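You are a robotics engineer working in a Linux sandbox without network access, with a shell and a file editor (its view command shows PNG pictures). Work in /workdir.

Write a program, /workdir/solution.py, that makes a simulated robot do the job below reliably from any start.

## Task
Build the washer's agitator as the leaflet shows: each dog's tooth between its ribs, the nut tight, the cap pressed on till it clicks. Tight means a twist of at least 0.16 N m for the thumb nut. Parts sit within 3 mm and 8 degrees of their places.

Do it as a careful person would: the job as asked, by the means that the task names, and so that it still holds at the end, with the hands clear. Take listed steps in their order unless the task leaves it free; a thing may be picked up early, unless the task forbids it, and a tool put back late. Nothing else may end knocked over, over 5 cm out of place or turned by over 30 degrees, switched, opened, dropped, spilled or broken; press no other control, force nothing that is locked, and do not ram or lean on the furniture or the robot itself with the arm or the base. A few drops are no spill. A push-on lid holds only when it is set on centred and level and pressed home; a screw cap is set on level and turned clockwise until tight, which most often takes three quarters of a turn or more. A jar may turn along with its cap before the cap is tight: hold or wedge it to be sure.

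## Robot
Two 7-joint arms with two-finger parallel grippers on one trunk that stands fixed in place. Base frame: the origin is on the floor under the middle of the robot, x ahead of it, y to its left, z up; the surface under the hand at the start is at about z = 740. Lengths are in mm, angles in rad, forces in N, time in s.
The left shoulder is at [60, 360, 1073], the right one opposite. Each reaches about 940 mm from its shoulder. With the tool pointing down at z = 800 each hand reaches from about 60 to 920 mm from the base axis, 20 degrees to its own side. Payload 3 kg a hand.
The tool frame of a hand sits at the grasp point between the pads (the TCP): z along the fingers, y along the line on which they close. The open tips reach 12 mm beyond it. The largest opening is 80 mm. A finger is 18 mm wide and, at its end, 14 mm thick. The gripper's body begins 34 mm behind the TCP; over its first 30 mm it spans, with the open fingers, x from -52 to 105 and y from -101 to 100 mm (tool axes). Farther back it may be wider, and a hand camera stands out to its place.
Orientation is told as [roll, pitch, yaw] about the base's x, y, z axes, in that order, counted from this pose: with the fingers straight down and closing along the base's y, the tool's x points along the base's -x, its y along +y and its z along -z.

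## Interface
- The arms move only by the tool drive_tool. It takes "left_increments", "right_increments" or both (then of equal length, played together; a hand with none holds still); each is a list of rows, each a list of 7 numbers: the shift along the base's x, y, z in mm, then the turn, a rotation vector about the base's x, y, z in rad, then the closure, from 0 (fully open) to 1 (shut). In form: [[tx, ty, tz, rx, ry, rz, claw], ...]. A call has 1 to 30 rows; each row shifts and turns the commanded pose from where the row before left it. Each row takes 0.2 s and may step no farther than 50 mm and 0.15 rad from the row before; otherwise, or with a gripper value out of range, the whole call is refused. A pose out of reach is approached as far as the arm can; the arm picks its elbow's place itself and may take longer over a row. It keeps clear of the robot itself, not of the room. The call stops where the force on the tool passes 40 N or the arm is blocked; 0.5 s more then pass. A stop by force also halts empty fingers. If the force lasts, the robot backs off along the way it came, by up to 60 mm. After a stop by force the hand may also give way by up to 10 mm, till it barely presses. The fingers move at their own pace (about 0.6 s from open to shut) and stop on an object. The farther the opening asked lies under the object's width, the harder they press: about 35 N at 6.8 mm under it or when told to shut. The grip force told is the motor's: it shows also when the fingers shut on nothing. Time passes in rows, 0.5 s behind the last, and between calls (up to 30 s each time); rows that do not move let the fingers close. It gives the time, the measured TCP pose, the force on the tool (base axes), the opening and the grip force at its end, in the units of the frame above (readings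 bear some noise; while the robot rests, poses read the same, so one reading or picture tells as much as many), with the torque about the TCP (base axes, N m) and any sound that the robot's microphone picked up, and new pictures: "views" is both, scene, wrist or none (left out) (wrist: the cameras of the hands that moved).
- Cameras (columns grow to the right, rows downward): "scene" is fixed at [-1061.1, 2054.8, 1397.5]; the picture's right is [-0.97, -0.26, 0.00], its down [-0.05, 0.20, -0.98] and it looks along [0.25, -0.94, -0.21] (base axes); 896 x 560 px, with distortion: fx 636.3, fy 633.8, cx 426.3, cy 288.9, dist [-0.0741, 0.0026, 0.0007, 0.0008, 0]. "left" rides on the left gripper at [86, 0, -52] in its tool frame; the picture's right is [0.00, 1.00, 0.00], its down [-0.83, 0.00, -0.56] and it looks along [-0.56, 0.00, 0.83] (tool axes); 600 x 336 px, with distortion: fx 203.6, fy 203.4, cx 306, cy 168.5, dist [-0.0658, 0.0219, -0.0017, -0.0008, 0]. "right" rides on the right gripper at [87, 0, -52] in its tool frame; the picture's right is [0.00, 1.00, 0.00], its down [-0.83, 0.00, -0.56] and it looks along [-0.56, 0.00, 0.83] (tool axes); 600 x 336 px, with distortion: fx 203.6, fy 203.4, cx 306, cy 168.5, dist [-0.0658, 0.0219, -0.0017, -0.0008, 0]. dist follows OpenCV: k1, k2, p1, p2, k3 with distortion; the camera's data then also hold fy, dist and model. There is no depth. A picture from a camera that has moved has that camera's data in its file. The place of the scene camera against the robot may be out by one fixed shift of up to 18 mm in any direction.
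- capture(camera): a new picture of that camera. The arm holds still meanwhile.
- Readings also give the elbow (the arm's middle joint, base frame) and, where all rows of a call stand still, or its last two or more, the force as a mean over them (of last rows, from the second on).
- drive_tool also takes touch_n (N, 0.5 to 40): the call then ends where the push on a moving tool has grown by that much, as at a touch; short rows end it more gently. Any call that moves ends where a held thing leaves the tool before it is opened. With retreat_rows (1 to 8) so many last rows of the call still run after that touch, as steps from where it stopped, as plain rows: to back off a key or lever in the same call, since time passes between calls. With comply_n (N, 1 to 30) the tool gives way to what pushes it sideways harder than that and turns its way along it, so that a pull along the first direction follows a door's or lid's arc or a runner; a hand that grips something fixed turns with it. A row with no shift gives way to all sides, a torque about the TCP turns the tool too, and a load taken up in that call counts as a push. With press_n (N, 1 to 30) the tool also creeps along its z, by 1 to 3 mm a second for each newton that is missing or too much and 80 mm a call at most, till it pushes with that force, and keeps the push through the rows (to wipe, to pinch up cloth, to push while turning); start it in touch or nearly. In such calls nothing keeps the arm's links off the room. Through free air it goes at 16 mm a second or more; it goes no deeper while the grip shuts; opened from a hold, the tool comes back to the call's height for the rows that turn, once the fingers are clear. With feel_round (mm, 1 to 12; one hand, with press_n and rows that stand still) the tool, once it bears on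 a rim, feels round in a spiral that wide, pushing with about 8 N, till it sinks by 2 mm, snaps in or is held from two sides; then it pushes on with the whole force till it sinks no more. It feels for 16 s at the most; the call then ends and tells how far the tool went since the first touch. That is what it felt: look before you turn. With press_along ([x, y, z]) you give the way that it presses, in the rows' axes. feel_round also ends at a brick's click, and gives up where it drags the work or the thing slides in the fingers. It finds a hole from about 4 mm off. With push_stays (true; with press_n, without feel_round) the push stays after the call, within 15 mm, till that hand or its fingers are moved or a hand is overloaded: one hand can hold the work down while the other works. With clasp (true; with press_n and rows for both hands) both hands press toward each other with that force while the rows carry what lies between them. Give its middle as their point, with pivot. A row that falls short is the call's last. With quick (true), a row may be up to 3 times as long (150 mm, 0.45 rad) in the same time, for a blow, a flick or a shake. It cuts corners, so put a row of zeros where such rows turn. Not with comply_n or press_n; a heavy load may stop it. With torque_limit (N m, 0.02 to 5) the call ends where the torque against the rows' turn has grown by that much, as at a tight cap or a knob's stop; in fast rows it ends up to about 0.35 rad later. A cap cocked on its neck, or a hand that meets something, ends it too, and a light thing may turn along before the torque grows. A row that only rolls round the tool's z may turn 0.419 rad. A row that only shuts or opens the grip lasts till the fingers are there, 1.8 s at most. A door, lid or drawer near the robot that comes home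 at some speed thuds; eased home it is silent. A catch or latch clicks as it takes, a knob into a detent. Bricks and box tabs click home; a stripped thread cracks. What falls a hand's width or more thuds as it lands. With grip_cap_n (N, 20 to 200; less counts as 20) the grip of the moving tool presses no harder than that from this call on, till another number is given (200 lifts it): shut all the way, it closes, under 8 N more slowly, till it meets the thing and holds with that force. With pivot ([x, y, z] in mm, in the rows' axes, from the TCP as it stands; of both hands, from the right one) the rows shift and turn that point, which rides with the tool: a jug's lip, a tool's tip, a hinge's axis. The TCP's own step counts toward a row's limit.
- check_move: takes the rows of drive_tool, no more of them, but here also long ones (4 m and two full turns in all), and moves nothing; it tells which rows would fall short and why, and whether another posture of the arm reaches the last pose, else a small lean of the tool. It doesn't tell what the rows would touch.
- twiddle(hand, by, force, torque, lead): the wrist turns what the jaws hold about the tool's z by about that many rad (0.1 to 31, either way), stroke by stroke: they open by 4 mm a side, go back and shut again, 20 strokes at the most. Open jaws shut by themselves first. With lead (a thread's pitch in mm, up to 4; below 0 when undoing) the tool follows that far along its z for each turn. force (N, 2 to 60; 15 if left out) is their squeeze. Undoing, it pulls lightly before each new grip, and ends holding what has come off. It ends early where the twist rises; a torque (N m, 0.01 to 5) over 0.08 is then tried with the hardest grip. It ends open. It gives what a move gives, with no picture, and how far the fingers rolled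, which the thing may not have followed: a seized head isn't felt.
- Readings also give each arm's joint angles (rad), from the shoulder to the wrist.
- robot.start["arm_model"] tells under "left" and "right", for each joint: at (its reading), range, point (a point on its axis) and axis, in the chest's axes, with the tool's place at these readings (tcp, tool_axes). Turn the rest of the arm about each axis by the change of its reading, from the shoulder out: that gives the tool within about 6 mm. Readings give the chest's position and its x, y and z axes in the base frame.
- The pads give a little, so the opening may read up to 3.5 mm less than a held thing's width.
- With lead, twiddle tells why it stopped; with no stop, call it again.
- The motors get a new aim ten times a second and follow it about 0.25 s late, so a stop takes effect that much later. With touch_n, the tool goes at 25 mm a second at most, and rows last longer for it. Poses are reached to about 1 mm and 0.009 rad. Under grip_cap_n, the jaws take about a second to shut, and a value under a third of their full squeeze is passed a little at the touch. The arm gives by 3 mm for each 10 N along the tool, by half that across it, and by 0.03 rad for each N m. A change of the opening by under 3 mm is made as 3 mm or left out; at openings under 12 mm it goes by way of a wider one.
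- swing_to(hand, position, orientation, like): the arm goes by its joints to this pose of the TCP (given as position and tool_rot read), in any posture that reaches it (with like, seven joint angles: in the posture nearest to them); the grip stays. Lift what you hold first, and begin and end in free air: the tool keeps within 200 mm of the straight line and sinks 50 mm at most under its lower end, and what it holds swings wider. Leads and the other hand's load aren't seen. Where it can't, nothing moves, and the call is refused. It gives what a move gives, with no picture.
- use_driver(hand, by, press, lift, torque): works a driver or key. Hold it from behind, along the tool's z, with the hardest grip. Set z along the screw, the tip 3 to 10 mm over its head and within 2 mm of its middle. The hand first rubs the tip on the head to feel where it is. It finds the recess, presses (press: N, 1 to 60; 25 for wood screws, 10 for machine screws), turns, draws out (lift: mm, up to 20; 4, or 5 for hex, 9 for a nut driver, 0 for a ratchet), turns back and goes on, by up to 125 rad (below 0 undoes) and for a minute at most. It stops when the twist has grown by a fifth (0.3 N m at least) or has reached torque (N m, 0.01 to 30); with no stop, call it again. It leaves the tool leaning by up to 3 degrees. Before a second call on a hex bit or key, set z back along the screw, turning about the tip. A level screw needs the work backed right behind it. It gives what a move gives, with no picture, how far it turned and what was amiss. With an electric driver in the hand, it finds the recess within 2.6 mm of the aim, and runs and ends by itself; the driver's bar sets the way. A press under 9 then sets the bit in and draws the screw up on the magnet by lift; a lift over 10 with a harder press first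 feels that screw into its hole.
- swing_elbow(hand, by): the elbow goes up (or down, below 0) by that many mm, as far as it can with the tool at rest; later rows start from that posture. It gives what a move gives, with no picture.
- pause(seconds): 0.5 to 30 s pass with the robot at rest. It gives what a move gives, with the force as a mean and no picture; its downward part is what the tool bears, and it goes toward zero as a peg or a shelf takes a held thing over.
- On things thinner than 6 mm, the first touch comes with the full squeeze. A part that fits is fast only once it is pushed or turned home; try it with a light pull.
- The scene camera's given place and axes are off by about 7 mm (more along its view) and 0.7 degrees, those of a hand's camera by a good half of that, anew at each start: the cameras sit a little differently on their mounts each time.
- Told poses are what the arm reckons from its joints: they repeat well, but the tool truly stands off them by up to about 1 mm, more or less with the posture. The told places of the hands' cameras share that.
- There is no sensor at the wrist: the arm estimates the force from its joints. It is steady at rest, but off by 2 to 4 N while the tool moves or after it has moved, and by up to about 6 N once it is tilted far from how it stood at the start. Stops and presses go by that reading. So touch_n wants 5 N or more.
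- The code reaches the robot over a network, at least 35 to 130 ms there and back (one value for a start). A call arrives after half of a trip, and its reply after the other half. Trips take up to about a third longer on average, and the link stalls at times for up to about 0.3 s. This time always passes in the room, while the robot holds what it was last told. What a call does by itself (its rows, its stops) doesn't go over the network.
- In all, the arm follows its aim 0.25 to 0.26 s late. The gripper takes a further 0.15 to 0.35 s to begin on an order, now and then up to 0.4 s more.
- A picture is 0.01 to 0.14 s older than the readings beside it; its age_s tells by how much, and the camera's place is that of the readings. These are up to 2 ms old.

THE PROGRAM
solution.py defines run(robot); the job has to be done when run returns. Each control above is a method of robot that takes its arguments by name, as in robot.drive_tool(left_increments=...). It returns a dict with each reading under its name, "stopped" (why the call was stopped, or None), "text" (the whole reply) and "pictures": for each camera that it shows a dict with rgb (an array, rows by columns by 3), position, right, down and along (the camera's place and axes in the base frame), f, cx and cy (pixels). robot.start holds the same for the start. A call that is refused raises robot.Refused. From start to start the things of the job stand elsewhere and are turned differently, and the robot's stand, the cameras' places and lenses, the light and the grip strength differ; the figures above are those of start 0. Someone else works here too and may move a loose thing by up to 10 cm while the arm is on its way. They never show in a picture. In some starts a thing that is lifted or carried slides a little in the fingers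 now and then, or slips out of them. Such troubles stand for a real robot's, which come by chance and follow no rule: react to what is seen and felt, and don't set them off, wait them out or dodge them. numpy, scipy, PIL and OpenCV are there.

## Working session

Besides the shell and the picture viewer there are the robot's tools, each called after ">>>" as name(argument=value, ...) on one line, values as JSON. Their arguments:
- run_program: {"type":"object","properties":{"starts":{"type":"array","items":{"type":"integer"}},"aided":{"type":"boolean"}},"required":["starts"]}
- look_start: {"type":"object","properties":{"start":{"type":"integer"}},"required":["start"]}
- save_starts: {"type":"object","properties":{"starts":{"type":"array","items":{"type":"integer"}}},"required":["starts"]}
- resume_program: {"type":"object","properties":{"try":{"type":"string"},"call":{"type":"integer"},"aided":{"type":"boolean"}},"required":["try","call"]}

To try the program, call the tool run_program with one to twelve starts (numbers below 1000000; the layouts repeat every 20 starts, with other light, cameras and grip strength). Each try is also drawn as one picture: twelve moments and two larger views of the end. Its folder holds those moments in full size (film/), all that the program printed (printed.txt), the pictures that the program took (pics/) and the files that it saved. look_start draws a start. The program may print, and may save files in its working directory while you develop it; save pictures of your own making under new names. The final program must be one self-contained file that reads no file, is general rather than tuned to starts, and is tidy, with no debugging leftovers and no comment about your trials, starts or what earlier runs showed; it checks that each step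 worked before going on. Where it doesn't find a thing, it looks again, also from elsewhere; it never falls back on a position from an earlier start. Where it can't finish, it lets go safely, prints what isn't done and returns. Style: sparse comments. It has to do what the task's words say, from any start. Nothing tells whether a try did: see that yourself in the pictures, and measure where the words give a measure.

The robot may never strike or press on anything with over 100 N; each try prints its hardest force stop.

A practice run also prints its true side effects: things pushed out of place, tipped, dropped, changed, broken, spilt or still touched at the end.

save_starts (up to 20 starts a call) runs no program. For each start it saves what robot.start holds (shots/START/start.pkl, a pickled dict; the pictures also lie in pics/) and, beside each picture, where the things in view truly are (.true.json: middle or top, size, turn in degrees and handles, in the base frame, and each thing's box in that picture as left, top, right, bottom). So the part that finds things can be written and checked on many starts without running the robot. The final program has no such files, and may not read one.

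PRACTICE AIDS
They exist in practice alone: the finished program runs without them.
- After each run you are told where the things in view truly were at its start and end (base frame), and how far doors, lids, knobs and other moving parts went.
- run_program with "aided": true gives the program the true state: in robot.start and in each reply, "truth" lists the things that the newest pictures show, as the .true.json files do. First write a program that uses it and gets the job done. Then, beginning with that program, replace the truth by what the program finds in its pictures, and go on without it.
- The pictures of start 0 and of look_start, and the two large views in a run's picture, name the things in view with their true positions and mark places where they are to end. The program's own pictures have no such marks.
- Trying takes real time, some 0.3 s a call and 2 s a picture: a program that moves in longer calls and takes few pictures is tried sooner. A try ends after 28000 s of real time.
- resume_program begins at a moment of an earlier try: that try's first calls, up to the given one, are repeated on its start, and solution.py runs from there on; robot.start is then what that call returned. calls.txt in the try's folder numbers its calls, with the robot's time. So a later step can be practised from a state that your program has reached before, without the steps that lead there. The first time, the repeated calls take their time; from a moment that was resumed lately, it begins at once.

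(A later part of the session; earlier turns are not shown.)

View /tmp/a.png

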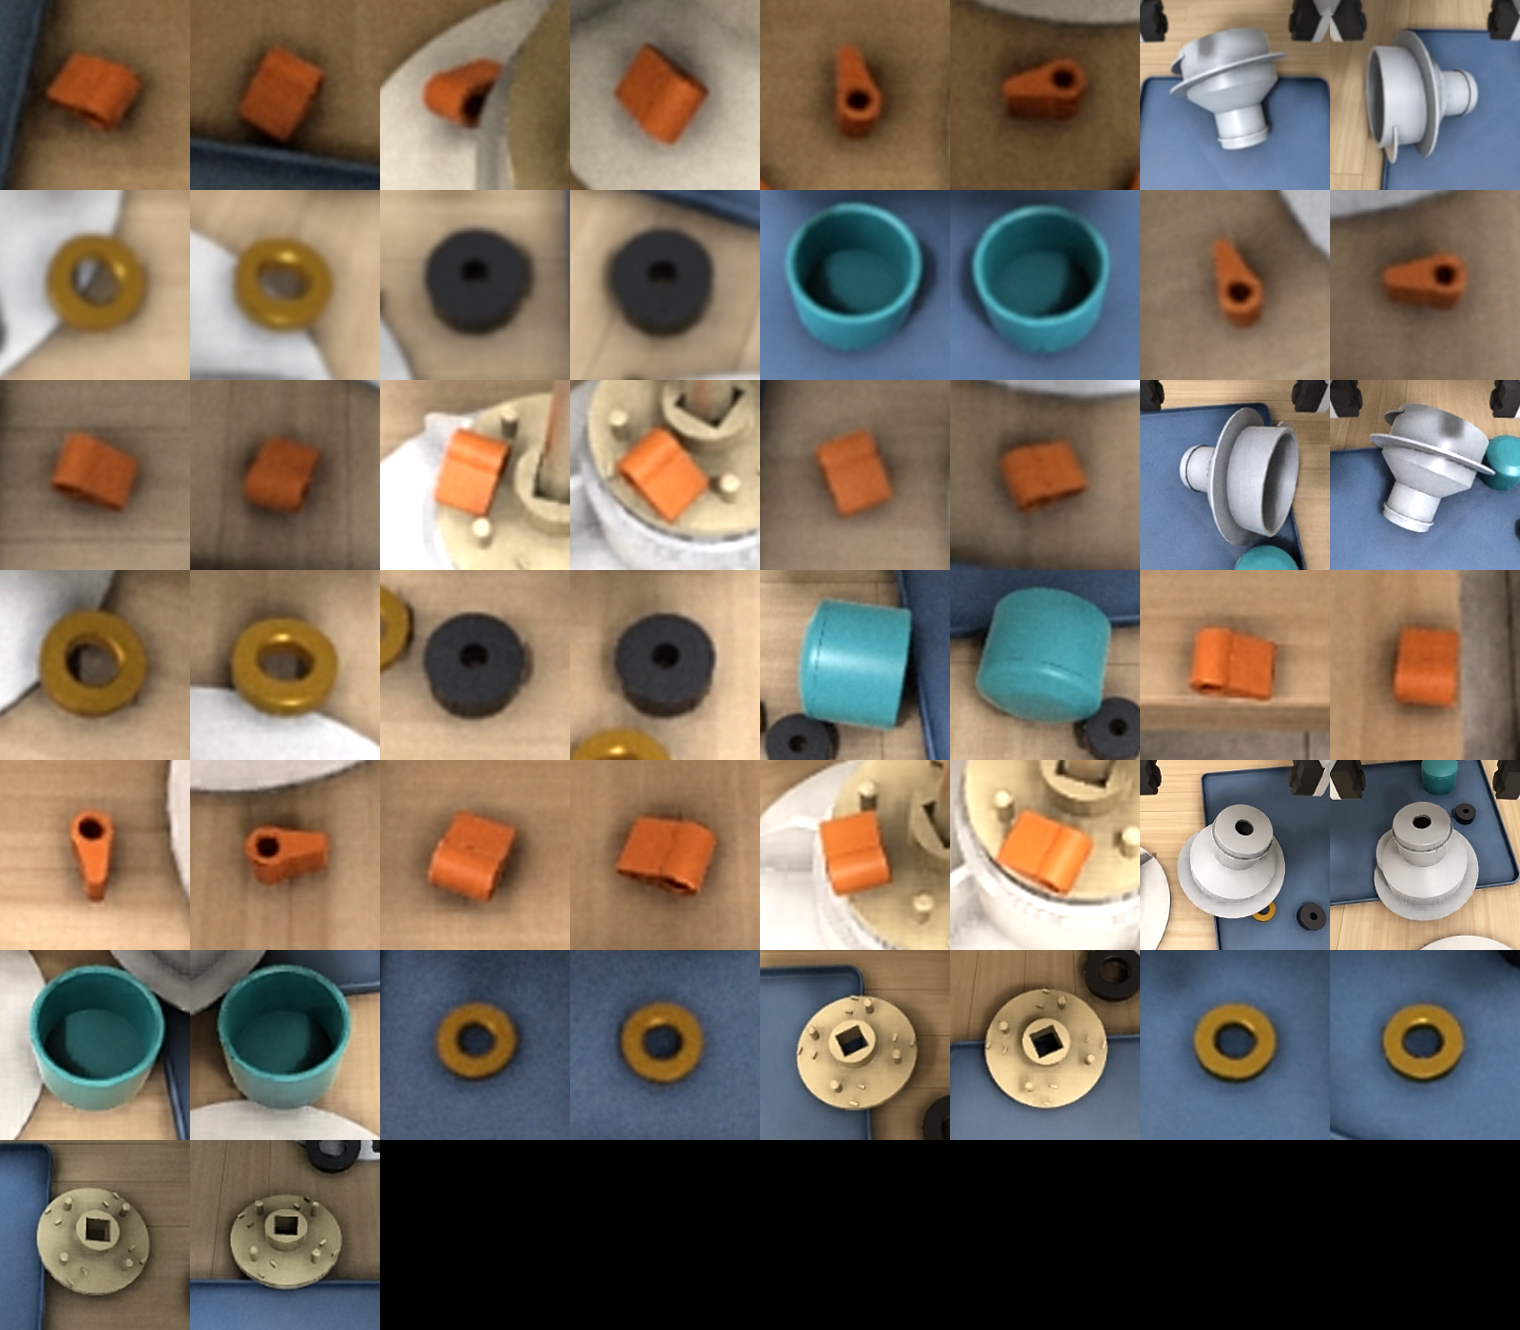

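```bash
cd /workdir/dev; ls -la; wc -l p_*.py; cat p_kin.py p_shape.py
```

```text
total 304
drwxr-xr-x 4 agent agent  4096 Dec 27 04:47 .
drwxr-xr-x 7 agent agent  4096 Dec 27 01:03 ..
-rw-r--r-- 1 agent agent 55682 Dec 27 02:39 W.pkl
-rw-r--r-- 1 agent agent  1546 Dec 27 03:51 am.py
-rw-r--r-- 1 agent agent  4649 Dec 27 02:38 ba.py
drwxr-xr-x 2 agent agent  4096 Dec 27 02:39 ba_old
-rw-r--r-- 1 agent agent  1223 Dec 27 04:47 cs.py
-rw-r--r-- 1 agent agent  3356 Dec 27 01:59 d_collect.py
-rw-r--r-- 1 agent agent  3211 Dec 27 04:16 d_wrap.py
-rw-r--r-- 1 agent agent  2532 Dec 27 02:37 dims.py
-rw-r--r-- 1 agent agent  3594 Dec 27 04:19 dry.py
-rw-r--r-- 1 agent agent   379 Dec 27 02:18 ds.py
-rw-r--r-- 1 agent agent  3504 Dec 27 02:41 dv.py
-rw-r--r-- 1 agent agent   283 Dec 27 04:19 ed.py
-rw-r--r-- 1 agent agent  4816 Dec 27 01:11 fit.py
-rw-r--r-- 1 agent agent  1974 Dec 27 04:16 lg.py
-rw-r--r-- 1 agent agent  2552 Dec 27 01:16 lib1.py
-rw-r--r-- 1 agent agent  1043 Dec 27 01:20 lib2.py
-rwxr-xr-x 1 agent agent   199 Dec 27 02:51 mk.sh
-rwxr-xr-x 1 agent agent   128 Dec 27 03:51 mx.sh
drwxr-xr-x 2 agent agent  4096 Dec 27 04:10 old
-rw-r--r-- 1 agent agent   938 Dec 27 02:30 p_dims.py
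-rw-r--r-- 1 agent agent 10249 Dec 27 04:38 p_hand.py
-rw-r--r-- 1 agent agent 16664 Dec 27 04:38 p_job.py
-rw-r--r-- 1 agent agent  6128 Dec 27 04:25 p_kin.py
-rw-r--r-- 1 agent agent  6202 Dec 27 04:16 p_room.py
-rw-r--r-- 1 agent agent  8437 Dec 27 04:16 p_shape.py
-rw-r--r-- 1 agent agent  9190 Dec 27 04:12 p_shot.py
-rw-r--r-- 1 agent agent  1097 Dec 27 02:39 par.json
-rw-r--r-- 1 agent agent   657 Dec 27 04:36 st.py
-rw-r--r-- 1 agent agent  1056 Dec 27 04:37 st2.py
-rw-r--r-- 1 agent agent   484 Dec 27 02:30 t1.py
-rw-r--r-- 1 agent agent   294 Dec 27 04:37 t10.py
-rw-r--r-- 1 agent agent   735 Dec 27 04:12 t11.py
-rw-r--r-- 1 agent agent   465 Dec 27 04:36 t12.py
-rw-r--r-- 1 agent agent   663 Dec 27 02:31 t2.py
-rw-r--r-- 1 agent agent   402 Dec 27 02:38 t3.py
-rw-r--r-- 1 agent agent   318 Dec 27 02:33 t4.py
-rw-r--r-- 1 agent agent  1622 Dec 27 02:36 t5.py
-rw-r--r-- 1 agent agent   501 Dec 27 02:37 t6.py
-rw-r--r-- 1 agent agent   929 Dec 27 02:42 t7.py
-rw-r--r-- 1 agent agent  2203 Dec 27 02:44 t8.py
-rw-r--r-- 1 agent agent  1662 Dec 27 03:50 t9.py
-rw-r--r-- 1 agent agent  1031 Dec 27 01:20 t_kin.py
-rw-r--r-- 1 agent agent  2297 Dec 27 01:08 vz.py
-rw-r--r-- 1 agent agent   256 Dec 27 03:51 x1.py
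-rw-r--r-- 1 agent agent   470 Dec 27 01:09 x_cam.pkl
-rw-r--r-- 1 agent agent  2390 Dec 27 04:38 x_drop.py
-rw-r--r-- 1 agent agent   749 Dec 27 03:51 x_head.py
   13 p_dims.py
  197 p_hand.py
  352 p_job.py
  154 p_kin.py
  114 p_room.py
  163 p_shape.py
  166 p_shot.py
 1159 total
"""Builds the washer's agitator: thrust ring, cam, four dogs, auger, bearing, thumb nut and cap.

Lengths are in mm and angles in rad. A pose is a pair (point, axes). A station is a pose of the
tool given as (x, y, z, azimuth, tilt): the hand leans by the tilt towards the azimuth.
"""
import itertools
import math
import re
from dataclasses import dataclass

import cv2
import numpy as np
from scipy.spatial import ConvexHull
from scipy.spatial.transform import Rotation

rad = math.radians
TABLE = 740.0
HOVER = TABLE + 222
STUD_TOP = TABLE + 203
UP = np.array([0.0, 0.0, 1.0])
DOWNWARD = np.diag([-1.0, 1.0, -1.0])
QUARTER = math.pi / 2
STILL = np.zeros(6)
TILTS = (rad(-25), rad(48))
ELBOW_ROOM = {1: 700, -1: 585}


class Upset(Exception):
    """A step did not go as planned. The clue is where to look for its part."""

    def __init__(self, what, clue=None):
        super().__init__(what)
        self.clue = clue


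class NoWay(Upset):
    """An arm cannot get to where it is needed."""


class GiveUp(Exception):
    """The job cannot go on."""


# ---------------------------------------------------------------- geometry

def turn(v):
    return Rotation.from_rotvec(v).as_matrix()


def turn_of(R):
    return Rotation.from_matrix(R).as_rotvec()


def spin(a):
    return turn(np.multiply.outer(a, UP))


def heading(a):
    return np.array([math.cos(a), math.sin(a), 0.0])


def wrap(a, period=2 * math.pi):
    return (a + period / 2) % period - period / 2


def pose_of(station):
    return station[..., :3], spin(station[..., 3]) @ turn(np.multiply.outer(station[..., 4], [0, 1.0, 0])) @ DOWNWARD


def raised(station, by):
    return station + [0, 0, by, 0, 0]


def no_lower(station, height):
    return raised(station, max(height - station[2], 0))


def between(stations, reach, angle):
    """Stations at most so far apart along the straight legs of one route, or of a batch of routes."""
    steps = []
    for k in range(stations.shape[-2] - 1):
        a, d = stations[..., k, :], stations[..., k + 1, :] - stations[..., k, :]
        n = max(np.linalg.norm(d[..., :3], axis=-1).max() / reach, np.linalg.norm(d[..., 3:], axis=-1).max() / angle)
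        steps += [a + d * (i + 1) / math.ceil(n) for i in range(math.ceil(n))]
    return steps


class Chain:
    """An arm's kinematics, on batches of joint angles."""

    def __init__(self, model, chest):
        self.at = np.array(model["at"])
        self.low, self.high = np.array(model["range"]).T
        self.points = np.array(model["point"]) + chest
        self.axes = np.array(model["axis"])
        self.axes /= np.linalg.norm(self.axes, axis=1, keepdims=True)
        self.tcp = np.array(model["tcp"]) + chest
        self.tool = Rotation.from_matrix(np.array(model["tool_axes"]).T).as_matrix()
        self.side = int(np.sign(self.points[0, 1]))

    def forward(self, q):
        """The tool's pose, each joint's point, and how each joint moves the tool."""
        R, t = np.tile(np.eye(3), (len(q), 1, 1)), np.zeros((len(q), 3))
        points, axes = [], []
        for i in range(7):
            p, a = R @ self.points[i] + t, R @ self.axes[i]
            Q = turn(a * (q[:, i:i + 1] - self.at[i]))
            R, t = Q @ R, (Q @ (t - p)[..., None])[..., 0] + p
            points.append(p)
            axes.append(a)
        tcp, points, axes = R @ self.tcp + t, np.stack(points, 1), np.stack(axes, 1)
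        return tcp, R @ self.tool, points, np.concatenate([np.cross(axes, tcp[:, None] - points) / 300, axes], 2)

    def inverse(self, q, p, R, rounds, weights=1.0):
        """Least joint motion towards a pose, as the arm does it, and whether that gets there."""
        for _ in range(rounds):
            at, now, _, J = self.forward(q)
            miss = np.c_[(p - at) / 300, turn_of(R @ now.transpose(0, 2, 1))]
            J = J * np.reshape(weights, (-1, 1))
            step = (J @ np.linalg.solve(J.transpose(0, 2, 1) @ J + 1e-4 * np.eye(6), miss[..., None]))[..., 0]
            q = np.clip(q + step / np.maximum(1, abs(step).max(1, keepdims=True) / 0.4), self.low, self.high)
        return q, abs(miss).max(1) < 0.01

    def postures(self, stations):
        """Several postures for each of the stations, and the number of the station that each belongs to."""
        seeds = np.array([[-0.7 * q3, 0.3, q3, 2.0, 0.0, 1.1, q7] for q3 in np.arange(-1.5, 1.6, 0.5) for q7 in (-2.9, -0.8, 1.3)])
        owner = np.repeat(np.arange(len(stations)), len(seeds))
        p, R = pose_of(stations[owner])
        q = np.tile(seeds, (len(stations), 1))
        q[:, 0] -= self.side * np.arctan2(p[:, 1] - self.points[0, 1], p[:, 0] - self.points[0, 0])
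        q, _ = self.inverse(q, p, R, 20, np.array([1, 1, 0.05, 1, 1, 1, 1]))
        q, reached = self.inverse(q, p, R, 5)
        reached &= abs(q[:, [0, 2]]).max(1) < 1.9
        distinct = np.unique(np.c_[owner, np.round(q[:, [2, 6]] * 2)][reached], axis=0, return_index=True)[1]
        return q[reached][distinct], owner[reached][distinct]

    def ease(self, q, room):
        """How far postures keep from joint limits, singular stretches, the trunk and the room (rad, or alike)."""
        p, R, points, J = self.forward(q)
        elbow, wrist = points[:, 3], points[:, 5]
        links = np.stack([p - 150 * R[..., 2], p - 220 * R[..., 2], wrist, (3 * wrist + elbow) / 4, (wrist + elbow) / 2], 1)
        out = self.side * elbow[:, 1]
        return np.min([np.minimum(q - self.low, self.high - q + [0, 0, 0, 0.15, 0, 0, 0]).min(1),
                       0.1 + np.linalg.svd(J, compute_uv=False)[:, -1], q[:, 3] - 0.45,
                       (elbow[:, 2] - 1080) / 250, (out - 100) / 200, (ELBOW_ROOM[self.side] - out) / 150,
                       (room.distance(links).min(1) - 60) / 80], axis=0)

    def follow(self, q, routes, room):
        """The least ease of postures that are driven along their routes."""
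        least = np.full(len(q), np.inf)
        for step in between(routes, 60, 0.3):
            q, reached = self.inverse(q, *pose_of(step), 4)
            least = np.minimum(least, np.where(reached, self.ease(q, room), -1))
        return least


# ---------------------------------------------------------------- shapes

def lathe(*profile, at=(0.0, 0.0)):
    """Corners of a round solid with a convex profile of (radius, height) pairs."""
    sides = 4 * math.ceil(2 * math.sqrt(max(r for r, _ in profile)))
    a = np.arange(sides) * 2 * math.pi / sides
    return np.vstack([np.c_[at[0] + r * np.cos(a), at[1] + r * np.sin(a), np.full(sides, z)] for r, z in profile])


def rod(radius, foot, top, at=(0.0, 0.0)):
    return lathe((radius, foot), (radius, top), at=at)


def box(low, high):
    return np.array(list(itertools.product(*zip(low, high))), float)


def plate(profile, half):
    """Corners of a solid with a profile of (x, z) pairs, so far to either side of y = 0."""
    return np.array([(x, y, z) for x, z in profile for y in (-half, half)], float)


def fourfold(*solids):
    """Copies of the solids on the four diagonals."""
    return [solid @ spin((k + 0.5) * QUARTER).T for k in range(4) for solid in solids]


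class Shape:
    """A union of convex solids, each given by its corners. Plain ones show no edges; mouths are rims of holes."""

    def __init__(self, solids, plain=(), mouths=()):
        self.solids = [*solids, *plain]
        self.low, self.high = np.vstack(self.solids).min(0), np.vstack(self.solids).max(0)
        self.planes = [np.unique(ConvexHull(corners).equations.round(5), axis=0) for corners in self.solids]
        edges = [[a, b, UP, UP] for mouth in mouths for a, b in zip(mouth, np.roll(mouth, 1, axis=0))]
        for corners in solids:
            hull = ConvexHull(corners)
            for i, k in np.argwhere(hull.neighbors > np.arange(len(hull.neighbors))[:, None]):
                faces = hull.equations[[i, hull.neighbors[i, k]], :3]
                if faces[0] @ faces[1] < 0.99999:
                    edges.append([*corners[np.delete(hull.simplices[i], k)], *faces])
        a, b, one, other = np.array(edges).transpose(1, 0, 2)
        count = np.ceil(np.linalg.norm(b - a, axis=1) / (1.5 + np.linalg.norm(self.high - self.low) / 60)).astype(int)
        of = np.repeat(np.arange(len(count)), count)
        self.spans = ((b - a) / count[:, None])[of]
        self.points = a[of] + self.spans * np.concatenate([np.arange(n) + 0.5 for n in count])[:, None]
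        self.faces = np.stack([one, other])[:, of]
        bend = (one * other).sum(1)[of]
        self.sharp = (bend < 0.7) | (bend == 1)
        self.middle, self.size = (self.low + self.high) / 2, (self.high - self.low)[:2].min()

    def skin(self, scale, count=40):
        """Points along the sharp edges, drawn in or out from the middle."""
        lengths = np.cumsum(np.linalg.norm(self.spans, axis=1) * self.sharp)
        picked = np.searchsorted(lengths, (np.arange(count) + 0.5) / count * lengths[-1])
        return self.middle + (self.points[picked] - self.middle) * scale

    def distance(self, points):
        outside = np.linalg.norm(points - np.clip(points, self.low, self.high), axis=-1)
        near = outside < 100
        close = np.c_[points[near], np.ones(near.sum())].astype(np.float32)
        outside[near] = np.min([(planes.astype(np.float32) @ close.T).max(0) for planes in self.planes], axis=0)
        return outside

    def hides(self, points, eye, margin):
        """Which of the points lie behind or in the solids, as seen from the eye."""
        hidden = np.zeros(len(points), bool)
        for planes in self.planes:
            here = points @ planes[:, :3].T + planes[:, 3] - margin
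            slope = planes[:, :3] @ eye + planes[:, 3] - margin - here + 1e-9
            cross = -here / slope
            hidden |= np.where(slope < 0, cross, 0).max(1).clip(0) < np.where(slope > 0, cross, 1).min(1).clip(None, 1)
        return hidden

    def outline(self, eye):
        """Points of the edges that show from the eye, and the piece of edge that each stands for."""
        front = ((eye - self.points) * self.faces).sum(2) > 0
        shown = np.flatnonzero((front[0] != front[1]) | (front[0] & self.sharp))
        shown = shown[~self.hides(self.points[shown], eye, -0.2)]
        return self.points[shown], self.spans[shown]


@dataclass(eq=False)
class Kind:
    """A kind of thing. Its colour is given as ranges of warmth, greenness and brightness beside the table's wood.
    Its body is the one solid that stands for it where only colour counts; it looks wider than that by its bulk."""
    name: str
    shape: Shape
    colour: tuple
    yaws: tuple = (0.0,)
    count: int = 1
    bulk: float = 1.0
    body: Shape = None

    def __post_init__(self):
        self.body = self.body or Shape(self.shape.solids[:1])


PALE = ((-0.5, -0.16), (-0.03, 0.06), (-0.9, 1))
QUARTER_TURN = np.arange(12) * QUARTER / 12
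TRAY_FLOOR = 4.0
TRAY = Kind("tray", Shape([np.vstack([rod(14, 0, 10, (x, y)) for x in (-141, 141) for y in (-111, 111)])]),
            ((-1.05, -0.56), (0, 0.15), (-3, 1)), np.arange(16) * math.pi / 16, 2)
TRAY_RIM = Shape([box((-155, 118, 0), (155, 125, 12)) * [1, side, 1] for side in (-1, 1)]
                 + [box((148, -125, 0), (155, 125, 12)) * [side, 1, 1] for side in (-1, 1)])
LEAFLET = Kind("leaflet", Shape([plate([(0, 3), (3, 1), (154, 265), (151, 267)], 211)], [plate([(10, 0), (193, 0), (154, 260)], 190)]),
               PALE, np.arange(-5, 6) * 0.12)
BASE = Kind("base", Shape([lathe((100, 0), (100, 3.6), (72, 15)), rod(47.8, 20, 75), rod(40.5, 75, 78.8), box((-8, -8, 70), (8, 8, 100)),
                           lathe((7.45, 90), (7.45, 187.3), (6.45, 188.3)), lathe((3.75, 180), (3.75, 202.2), (2.95, 203)),
                           *fourfold(plate([(40, 4), (97, 4), (95.1, 23.9), (60, 63.6), (47, 68.7), (40, 68.7)], 2.4))],
                          [lathe((72, 15), (50, 31))]), PALE, QUARTER_TURN)
RING = Kind("thrust ring", Shape([rod(24, 0.8, 8.8)], mouths=[lathe((11.9, 8.8))]), ((-0.58, -0.2), (-0.06, 0.08), (-3, -0.7)))
CAM = Kind("cam", Shape([rod(41, 0, 5.9), rod(15, 3, 17.8),
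                         *fourfold(rod(3, 3, 16.8, (30, 0)), box((23.1, 11, 3), (25, 16.4, 9.5)), box((35, 11, 3), (36.9, 16.4, 9.5)))],
                        mouths=[box((-8.3, -8.3, 17.8), (8.3, 8.3, 17.8))[[0, 2, 6, 4]]]), ((-0.22, 0.35), (0.016, 0.08), (-1.6, 1)), QUARTER_TURN)
TOOTH = np.vstack([plate([(x, 0.5), (x, 17.5)], half) for x, half in ((-2, 5.66), (0, 5.9), (17, 2.8), (18.5, 1.3))])
DOG = Kind("dog", Shape([TOOTH, lathe((5.9, 0), (6.5, 0.6), (6.5, 17.4), (5.9, 18))], mouths=[lathe((4.3, 18))]),
           ((0.25, 2), (-0.8, -0.06), (-3, 1)), np.arange(12) * math.pi / 6, 4, body=Shape([np.vstack([TOOTH, rod(6.5, 0.5, 17.5)])]))
AUGER = Kind("auger", Shape([lathe((48.1, 0), (48.1, 47.8), (23, 70.8)), rod(23, 50, 97.7), rod(25.1, 97.7, 105),
                             lathe((25, 95.2), (27, 97.7), (25, 100.2))], [rod(63, 8, 38)], [lathe((7.8, 105))]), PALE, bulk=1.3)
BEARING = Kind("bearing", Shape([rod(16, 0.7, 7.9)], mouths=[lathe((8.2, 7.9))]), ((-0.3, 1.2), (0.05, 0.3), (-3, 1)))
NUT = Kind("thumb nut", Shape([rod(15.45, 0.7, 14.9)], mouths=[lathe((4.25, 14.9))]), ((-0.58, -0.2), (-0.06, 0.08), (-3, -0.2)))
CAP = Kind("cap", Shape([lathe((28.65, 0), (28.65, 37.9), (27.6, 40), (13, 45.2), (0, 46))]), ((-2, -0.55), (0.22, 0.8), (-3, 1)))
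KINDS = (TRAY, BASE, LEAFLET, AUGER, CAM, CAP, RING, NUT, BEARING, DOG)


class Thing:
    """A thing at a pose; its origin is the middle of its underside. Its riders move along with it."""

    def __init__(self, kind, p, R):
        self.kind, self.shape, self.p, self.R = kind, kind.shape, np.array(p, float), R
        self.riders = []

    @property
    def yaw(self):
        return math.atan2(self.R[1, 0], self.R[0, 0])

    @property
    def parts(self):
        return [self] + [part for rider in self.riders for part in rider.parts]

    def local(self, points):
        return (points - self.p) @ self.R

    def world(self, points):
        return points @ self.R.T + self.p

    def put(self, p, R):
        origin, change = self.p, R @ self.R.T
        for part in self.parts:
            part.p, part.R = p + change @ (part.p - origin), turn(turn_of(change @ part.R))
        return self

    def copy(self):
        twin = Thing(self.kind, self.p, self.R)
        twin.riders = [rider.copy() for rider in self.riders]
        return twin

    def relative(self, p, R):
        """This thing in the frame of a pose."""
        return Thing(self.kind, (self.p - p) @ R, R.T @ self.R)
```

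```bash
cd /workdir/dev; cat p_shot.py p_room.py
```

```text
# ---------------------------------------------------------------- seeing

def sample(image, pixels):
    return cv2.remap(image, pixels.astype(np.float32), None, cv2.INTER_CUBIC, borderMode=cv2.BORDER_REPLICATE)


def finger_boxes(gap):
    """Boxes around the fingers, in the tool's frame."""
    half = [((-9, 0, -5), (9, 14.5, 11)), ((-9, 0, -13), (9, 20.5, -5)), ((-9, 9, -36), (9, 27, -13))]
    return [(box(*corners) + [0, gap / 2, 0]) * [1, side, 1] for corners in half for side in (-1, 1)]


class Camera:
    """What is learnt about a hand's camera: its shift and turn on the mount, and how it renders the table's wood."""

    def __init__(self):
        self.mount = np.zeros(6)
        self.doubt = 7.0
        self.wood = None


class Shot:
    """A picture from a hand's camera."""

    def __init__(self, picture, camera, tool, gap):
        self.picture, self.camera, self.tool = picture, camera, tool
        axes = np.c_[picture["right"], picture["down"], picture["along"]]
        self.told = np.array(picture["position"]), turn(turn_of(axes))
        self.fingers = Shape(finger_boxes(gap))
        rgb = cv2.GaussianBlur(picture["rgb"].astype(np.float32), (0, 0), 0.6)
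        self.bands = rgb @ np.float32([[0.3, 0.7, -0.4], [0.3, -0.7, -0.4], [0.3, 0.0, 0.8]])
        self.tint = np.log(cv2.GaussianBlur(rgb, (0, 0), 0.6) + 8) @ np.float32([[1, -0.65, 1 / 3], [0, 1, 1 / 3], [-1, -0.35, 1 / 3]])
        if camera.wood is None:
            camera.wood = self.wood()

    def wood(self):
        """The tint of the table, which is the warmest large surface."""
        spots = np.stack(np.meshgrid(np.arange(350, 700, 10), np.arange(-450, 450, 10), TABLE), -1).reshape(-1, 3)
        tints = sample(self.tint, self.project(spots[self.sees(spots)])[None])[0]
        return np.median(tints[abs(tints[:, 0] - np.percentile(tints[:, 0], 85)) < 0.15], axis=0)

    @property
    def pose(self):
        p, R = self.told
        return p + R @ self.camera.mount[:3], R @ turn(self.camera.mount[3:])

    def project(self, points):
        p, R = self.pose
        local = (points - p) @ R
        x, y = np.moveaxis(np.clip(local[..., :2] / np.maximum(local[..., 2:], 1), -2.2, 2.2), -1, 0)
        k1, k2, p1, p2, k3 = self.picture["dist"]
        r2 = x * x + y * y
        scale = 1 + r2 * (k1 + r2 * (k2 + r2 * k3))
        return np.stack([self.picture["f"] * (x * scale + 2 * p1 * x * y + p2 * (r2 + 2 * x * x)) + self.picture["cx"],
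                         self.picture["fy"] * (y * scale + 2 * p2 * x * y + p1 * (r2 + 2 * y * y)) + self.picture["cy"]], -1)

    def sees(self, points, others=()):
        """Which of the points are in the picture and hidden neither by the fingers nor by the other things."""
        eye, (p, R) = self.pose[0], self.tool
        pixels = self.project(points)
        seen = ((pixels > 3) & (pixels < np.array(self.tint.shape[1::-1]) - 4)).all(1)
        seen[seen] = ~self.fingers.hides((points[seen] - p) @ R, (eye - p) @ R, 0.5 + self.camera.doubt / 2)
        for other in others:
            if other.kind is not TRAY:
                seen[seen] = ~other.shape.hides(other.local(points[seen]), other.local(eye), 0.6)
        return seen

    def outline(self, thing, others=()):
        """The points of a thing's edges that show, their normals in the picture and their lengths in pixels."""
        around = {part for other in [thing, *others] for part in other.parts}
        pieces = []
        for part in thing.parts:
            points, spans = part.shape.outline(part.local(self.pose[0]))
            points, spans = part.world(points), spans @ part.R.T
            pieces.append(np.stack([points, spans])[:, self.sees(points, around - {part})])
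        points, spans = np.concatenate(pieces, 1)
        along = self.project(points + spans / 2) - self.project(points - spans / 2)
        lengths = np.linalg.norm(along, axis=1) + 1e-9
        return points, along[:, ::-1] * [-1, 1] / lengths[:, None], lengths

    def edges(self, points, normals, reach):
        """How many pixels along each normal the clearest edge lies, and how clear it is (0 to 1)."""
        if not len(points):
            return np.zeros((2, 0))
        steps = np.arange(-reach - 1, reach + 1.1, 0.5)
        lines = self.project(points)[:, None] + normals[:, None] * steps[:, None]
        profile = np.mean([sample(self.bands, lines + k * normals[:, None, ::-1] * [-1, 1]) for k in (-1, 0, 1)], axis=0)
        slope = np.linalg.norm(profile[:, 2:] - profile[:, :-2], axis=2) / np.sqrt(profile[..., :1].mean(1) + 10)
        left, middle, right = slope[:, :-2], slope[:, 1:-1], slope[:, 2:]
        merit = np.where((middle >= left) & (middle >= right), middle * np.exp(-(steps[2:-2] / reach) ** 2), 0)
        best = np.arange(len(points)), merit.argmax(1)
        offsets = steps[2:-2][best[1]] + 0.25 * ((left - right) / np.minimum(left - 2 * middle + right, -1e-6))[best].clip(-1, 1)
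        return offsets, np.where(merit[best] > 0, np.clip((middle[best] - 0.15) / 0.5, 0, 1), 0)

    def match(self, thing, others=()):
        """The share of a thing's outline that lies on edges in the picture."""
        points, normals, lengths = self.outline(thing, others)
        offsets, clarity = self.edges(points, normals, 1.5)
        return (lengths * clarity * np.exp(-offsets ** 2)).sum() / (lengths.sum() + 5)

    def likeness(self, kind):
        """A picture that is 1 where the colour is the kind's, 0 where it is not, and 0.5 over the fingers and the margin."""
        low, high = np.array(kind.colour).T + self.camera.wood
        like = ((self.tint > low) & (self.tint < high)).all(2).astype(np.float32)
        for corners in self.fingers.solids:
            outline = cv2.convexHull(self.project(corners @ self.tool[1].T + self.tool[0]).astype(np.int32))
            cv2.fillConvexPoly(like, outline, 0.5)
        like[[0, -1]] = like[:, [0, -1]] = 0.5
        return like

    def read(self, image, points):
        u, v = np.moveaxis(self.project(points).round().astype(int), -1, 0)
        return image[v.clip(0, image.shape[0] - 1), u.clip(0, image.shape[1] - 1)]

    def shows(self, thing, others=()):
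        """Whether the thing is there by its edges and colour; None where too little of it is in view."""
        skin = thing.world(thing.kind.body.skin(0.8))
        skin = skin[self.sees(skin, {part for other in others for part in other.parts} - set(thing.parts))]
        if len(skin) < 12:
            return None
        return bool(self.match(thing, others) > 0.55 and self.read(self.likeness(thing.kind), skin).mean() > 0.4)


def fit(shots, things, leeway, reaches, others=(), axes=np.eye(3), calibrate=False):
    """Moves the things, within their leeway along and about the axes, till their edges lie on those in the shots."""
    camera = shots[0].camera
    spread = np.r_[np.resize(leeway, 6 * len(things)), np.repeat([6, 0.008], 3) * calibrate] + 1e-7
    total = np.r_[np.zeros(6 * len(things)), camera.mount * calibrate]
    for reach in reaches:
        slopes, offsets, weights = [], [], []
        for shot, (k, thing) in itertools.product(shots, enumerate(things)):
            points, normals, lengths = shot.outline(thing, [*things, *others])
            offset, clarity = shot.edges(points, normals, reach)
            moved = shot.project(points[:, None] + 0.01 * np.eye(3)) - shot.project(points)[:, None]
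            pull = (moved * normals[:, None]).sum(2) / 0.01
            eye, R = shot.pose
            slope = np.zeros((len(points), len(total)))
            slope[:, 6 * k:6 * k + 6] = np.c_[pull @ axes, np.cross(points - thing.p, pull) @ axes]
            slope[:, -6:] = -np.c_[pull @ R, np.cross(points - eye, pull) @ R]
            slopes.append(slope * spread)
            offsets.append(offset)
            weights.append(clarity * lengths)
        J, offsets, weights = np.vstack(slopes), np.concatenate(offsets), np.concatenate(weights)
        step, scale = np.zeros(len(total)), max(0.4, reach / 5)
        for wider in (4, 2, 1, 1, 1):
            w = weights / (1 + ((offsets - J @ step) / (scale * wider)) ** 2) ** 2 / (2 * scale) ** 2
            step = np.linalg.solve(J.T @ (J * w[:, None]) + np.eye(len(total)), J.T @ (w * offsets) - total / spread)
        total += step * spread
        for thing, move in zip(things, (step * spread).reshape(-1, 6)):
            thing.put(thing.p + axes @ move[:3], turn(axes @ move[3:]) @ thing.R)
        if calibrate:
            camera.mount = total[-6:].copy()


def calibrate(shots, base, trays):
    """Finds how the camera sits on its mount from shots of the base and trays; tells whether all shots agree."""
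    leeway = [20, 20, 1, 0, 0, 0.3]
    fit(shots, [base, *trays], leeway, (12, 10, 8, 6, 4), calibrate=True)
    base.put(base.p, max(spin(base.yaw + wrap(QUARTER_TURN, QUARTER)),
                         key=lambda R: sum(shot.match(base.copy().put(base.p, R)) for shot in shots)))
    for thing in (base, *trays):
        thing.put(np.r_[thing.p[:2], TABLE], thing.R)
    fit(shots, [base, *trays], leeway, (4, 3, 2, 2, 1.5, 1.5), calibrate=True)
    return min(shot.match(base) for shot in shots) > 0.5


# ---------------------------------------------------------------- the things on the table

class Room:
    """The things on the table, as they were last seen."""

    def __init__(self, things=()):
        self.things = list(things)

    def without(self, *things):
        return Room(t for t in self.things if t not in things)

    def all(self, kind):
        return [t for t in self.things if t.kind is kind]

    def missing(self, kind):
        return kind.count - sum(part.kind is kind for thing in self.things for part in thing.parts)

    def floor(self, kind, spots):
        """The height of what a thing of this kind would stand on at each of the spots."""
        height = np.full(len(spots), TABLE)
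        for tray in self.all(TRAY) if kind not in (TRAY, BASE, LEAFLET) else ():
            inside = (abs(tray.local(np.c_[spots[:, :2], height])) < tray.shape.high)[:, :2].all(1)
            height[inside] = TABLE + TRAY_FLOOR
        return height

    def stand(self, shot, thing, reaches):
        """Fits a thing that stands upright; tells whether the shot shows it there."""
        thing.put(np.r_[thing.p[:2], self.floor(thing.kind, thing.p[None])], spin(thing.yaw))
        fit([shot], [thing], [20, 20, shot.camera.doubt, 0, 0, 0.4 * (len(thing.kind.yaws) > 1)], reaches, self.things)
        return shot.shows(thing, self.things)

    def confirm(self, shot, thing):
        """Whether a known thing is still about where it was (None: out of view); if so its pose is renewed."""
        twin = thing.copy()
        seen = self.without(thing).stand(shot, twin, (5, 3, 2, 1.5, 1.5))
        if seen:
            thing.put(twin.p, twin.R)
        return seen

    def search(self, shot, model):
        """The things like the model that the shot shows where nothing is known to be, the clearest first."""
        kind, shape = model.kind, model.kind.body
        like, step = shot.likeness(kind), min(shape.size / 6, 15)
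        ahead = np.arange(650, 1050, step) if kind is LEAFLET else np.arange(260, 900, step)
        spots = np.stack(np.meshgrid(ahead, np.arange(-620, 620, step), 0.0), -1).reshape(-1, 3)
        spots[:, 2] = self.floor(kind, spots) + shape.middle[2]
        if kind is not LEAFLET:
            spots = spots[shot.read(like, spots[:, None] + shape.skin(0.7, 6) - shape.middle).mean(1) > 0.55]
            spots = spots[shot.sees(spots, [part for thing in self.things for part in thing.parts])]
        inner, outer = (np.vstack([shape.skin(s * kind.bulk, 29) for s in scales]) - shape.middle for scales in ((0.7, 0.9), (1.12, 1.3)))
        scores = np.array([shot.read(like, spots[:, None] + inner @ R.T).mean(1) - 0.7 * shot.read(like, spots[:, None] + outer @ R.T).mean(1)
                           for R in spin(np.array(kind.yaws))])
        found = []
        for _ in range(4 + kind.count):
            if not (scores > 0.25).any():
                break
            near = np.linalg.norm(spots - spots[scores.max(0).argmax()], axis=1) < shape.size * 0.7
            tries = []
            for yaw, score in zip(kind.yaws, scores[:, near]):
                if score.max() > scores.max() - 0.25:
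                    tries.append(model.copy().put(spots[near][score.argmax()] - spin(yaw) @ shape.middle, spin(yaw)))
                    self.stand(shot, tries[-1], (8, 5, 3) if shape.size > 50 else (5, 3, 2))
            scores[:, near] = 0
            best = max(tries, key=lambda thing: shot.match(thing, self.things))
            if self.stand(shot, best, (3, 2, 1.5, 1.5)):
                found.append(best)
        found.sort(key=lambda thing: -shot.match(thing, self.things))
        return [t for k, t in enumerate(found) if all(np.linalg.norm(t.p - other.p) > 0.9 * shape.size for other in found[:k])]

    def update(self, shot, kinds):
        """Looks for things of these kinds, known or not, and gives those that the shot shows."""
        shown = []
        for kind in kinds:
            seen = {thing: self.confirm(shot, thing) for thing in self.all(kind)}
            shown += [thing for thing in seen if seen[thing]]
            gone = [thing for thing in seen if not seen[thing]]
            unknown = self.missing(kind)
            if not unknown and False not in seen.values():
                continue
            model = gone[0] if gone else Thing(kind, np.zeros(3), np.eye(3))
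            for k, new in enumerate(self.without(*gone).search(shot, model)[:unknown + len(gone)]):
                if k < unknown:
                    self.things.append(new)
                    shown.append(new)
                else:
                    old = min(gone, key=lambda thing: np.linalg.norm(thing.p - new.p) + 200 * (seen[thing] is None))
                    gone.remove(old)
                    shown.append(old.put(new.p, spin(old.yaw + wrap(new.yaw - old.yaw, QUARTER) if kind is BASE else new.yaw)))
        return [thing.put(np.r_[thing.p[:2], self.floor(thing.kind, thing.p[None])], thing.R) for thing in shown]

    def place_leaflet(self, shots):
        known = self.all(LEAFLET)
        self.things = self.without(*known).things
        model = Thing(LEAFLET, np.zeros(3), np.eye(3))
        found = known + [leaflet for shot in shots for leaflet in self.search(shot, model)[:1]]
        for leaflet in found:
            fit(shots, [leaflet], [20, 20, 1, 0, 0, 0.1], (8, 5, 3, 2), self.things)
        self.things += sorted(found, key=lambda leaflet: sum(shot.match(leaflet, self.things) for shot in shots))[-1:]

    def distance(self, points):
        least = np.full(points.shape[:-1], 500.0)
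        for part in (part for thing in self.things for part in thing.parts):
            least = np.minimum(least, (TRAY_RIM if part.kind is TRAY else part.shape).distance(part.local(points)))
        return least

    def clearance(self, routes, points):
        """The least distance that points of the tool keep from everything, along each of the routes."""
        least = np.full(len(routes), 500.0)
        for step in [routes[:, 0]] + between(routes, 30, 0.3):
            p, R = pose_of(step)
            least = np.minimum(least, self.distance(p[:, None] + points @ R.transpose(0, 2, 1)).min(1))
        return least
```

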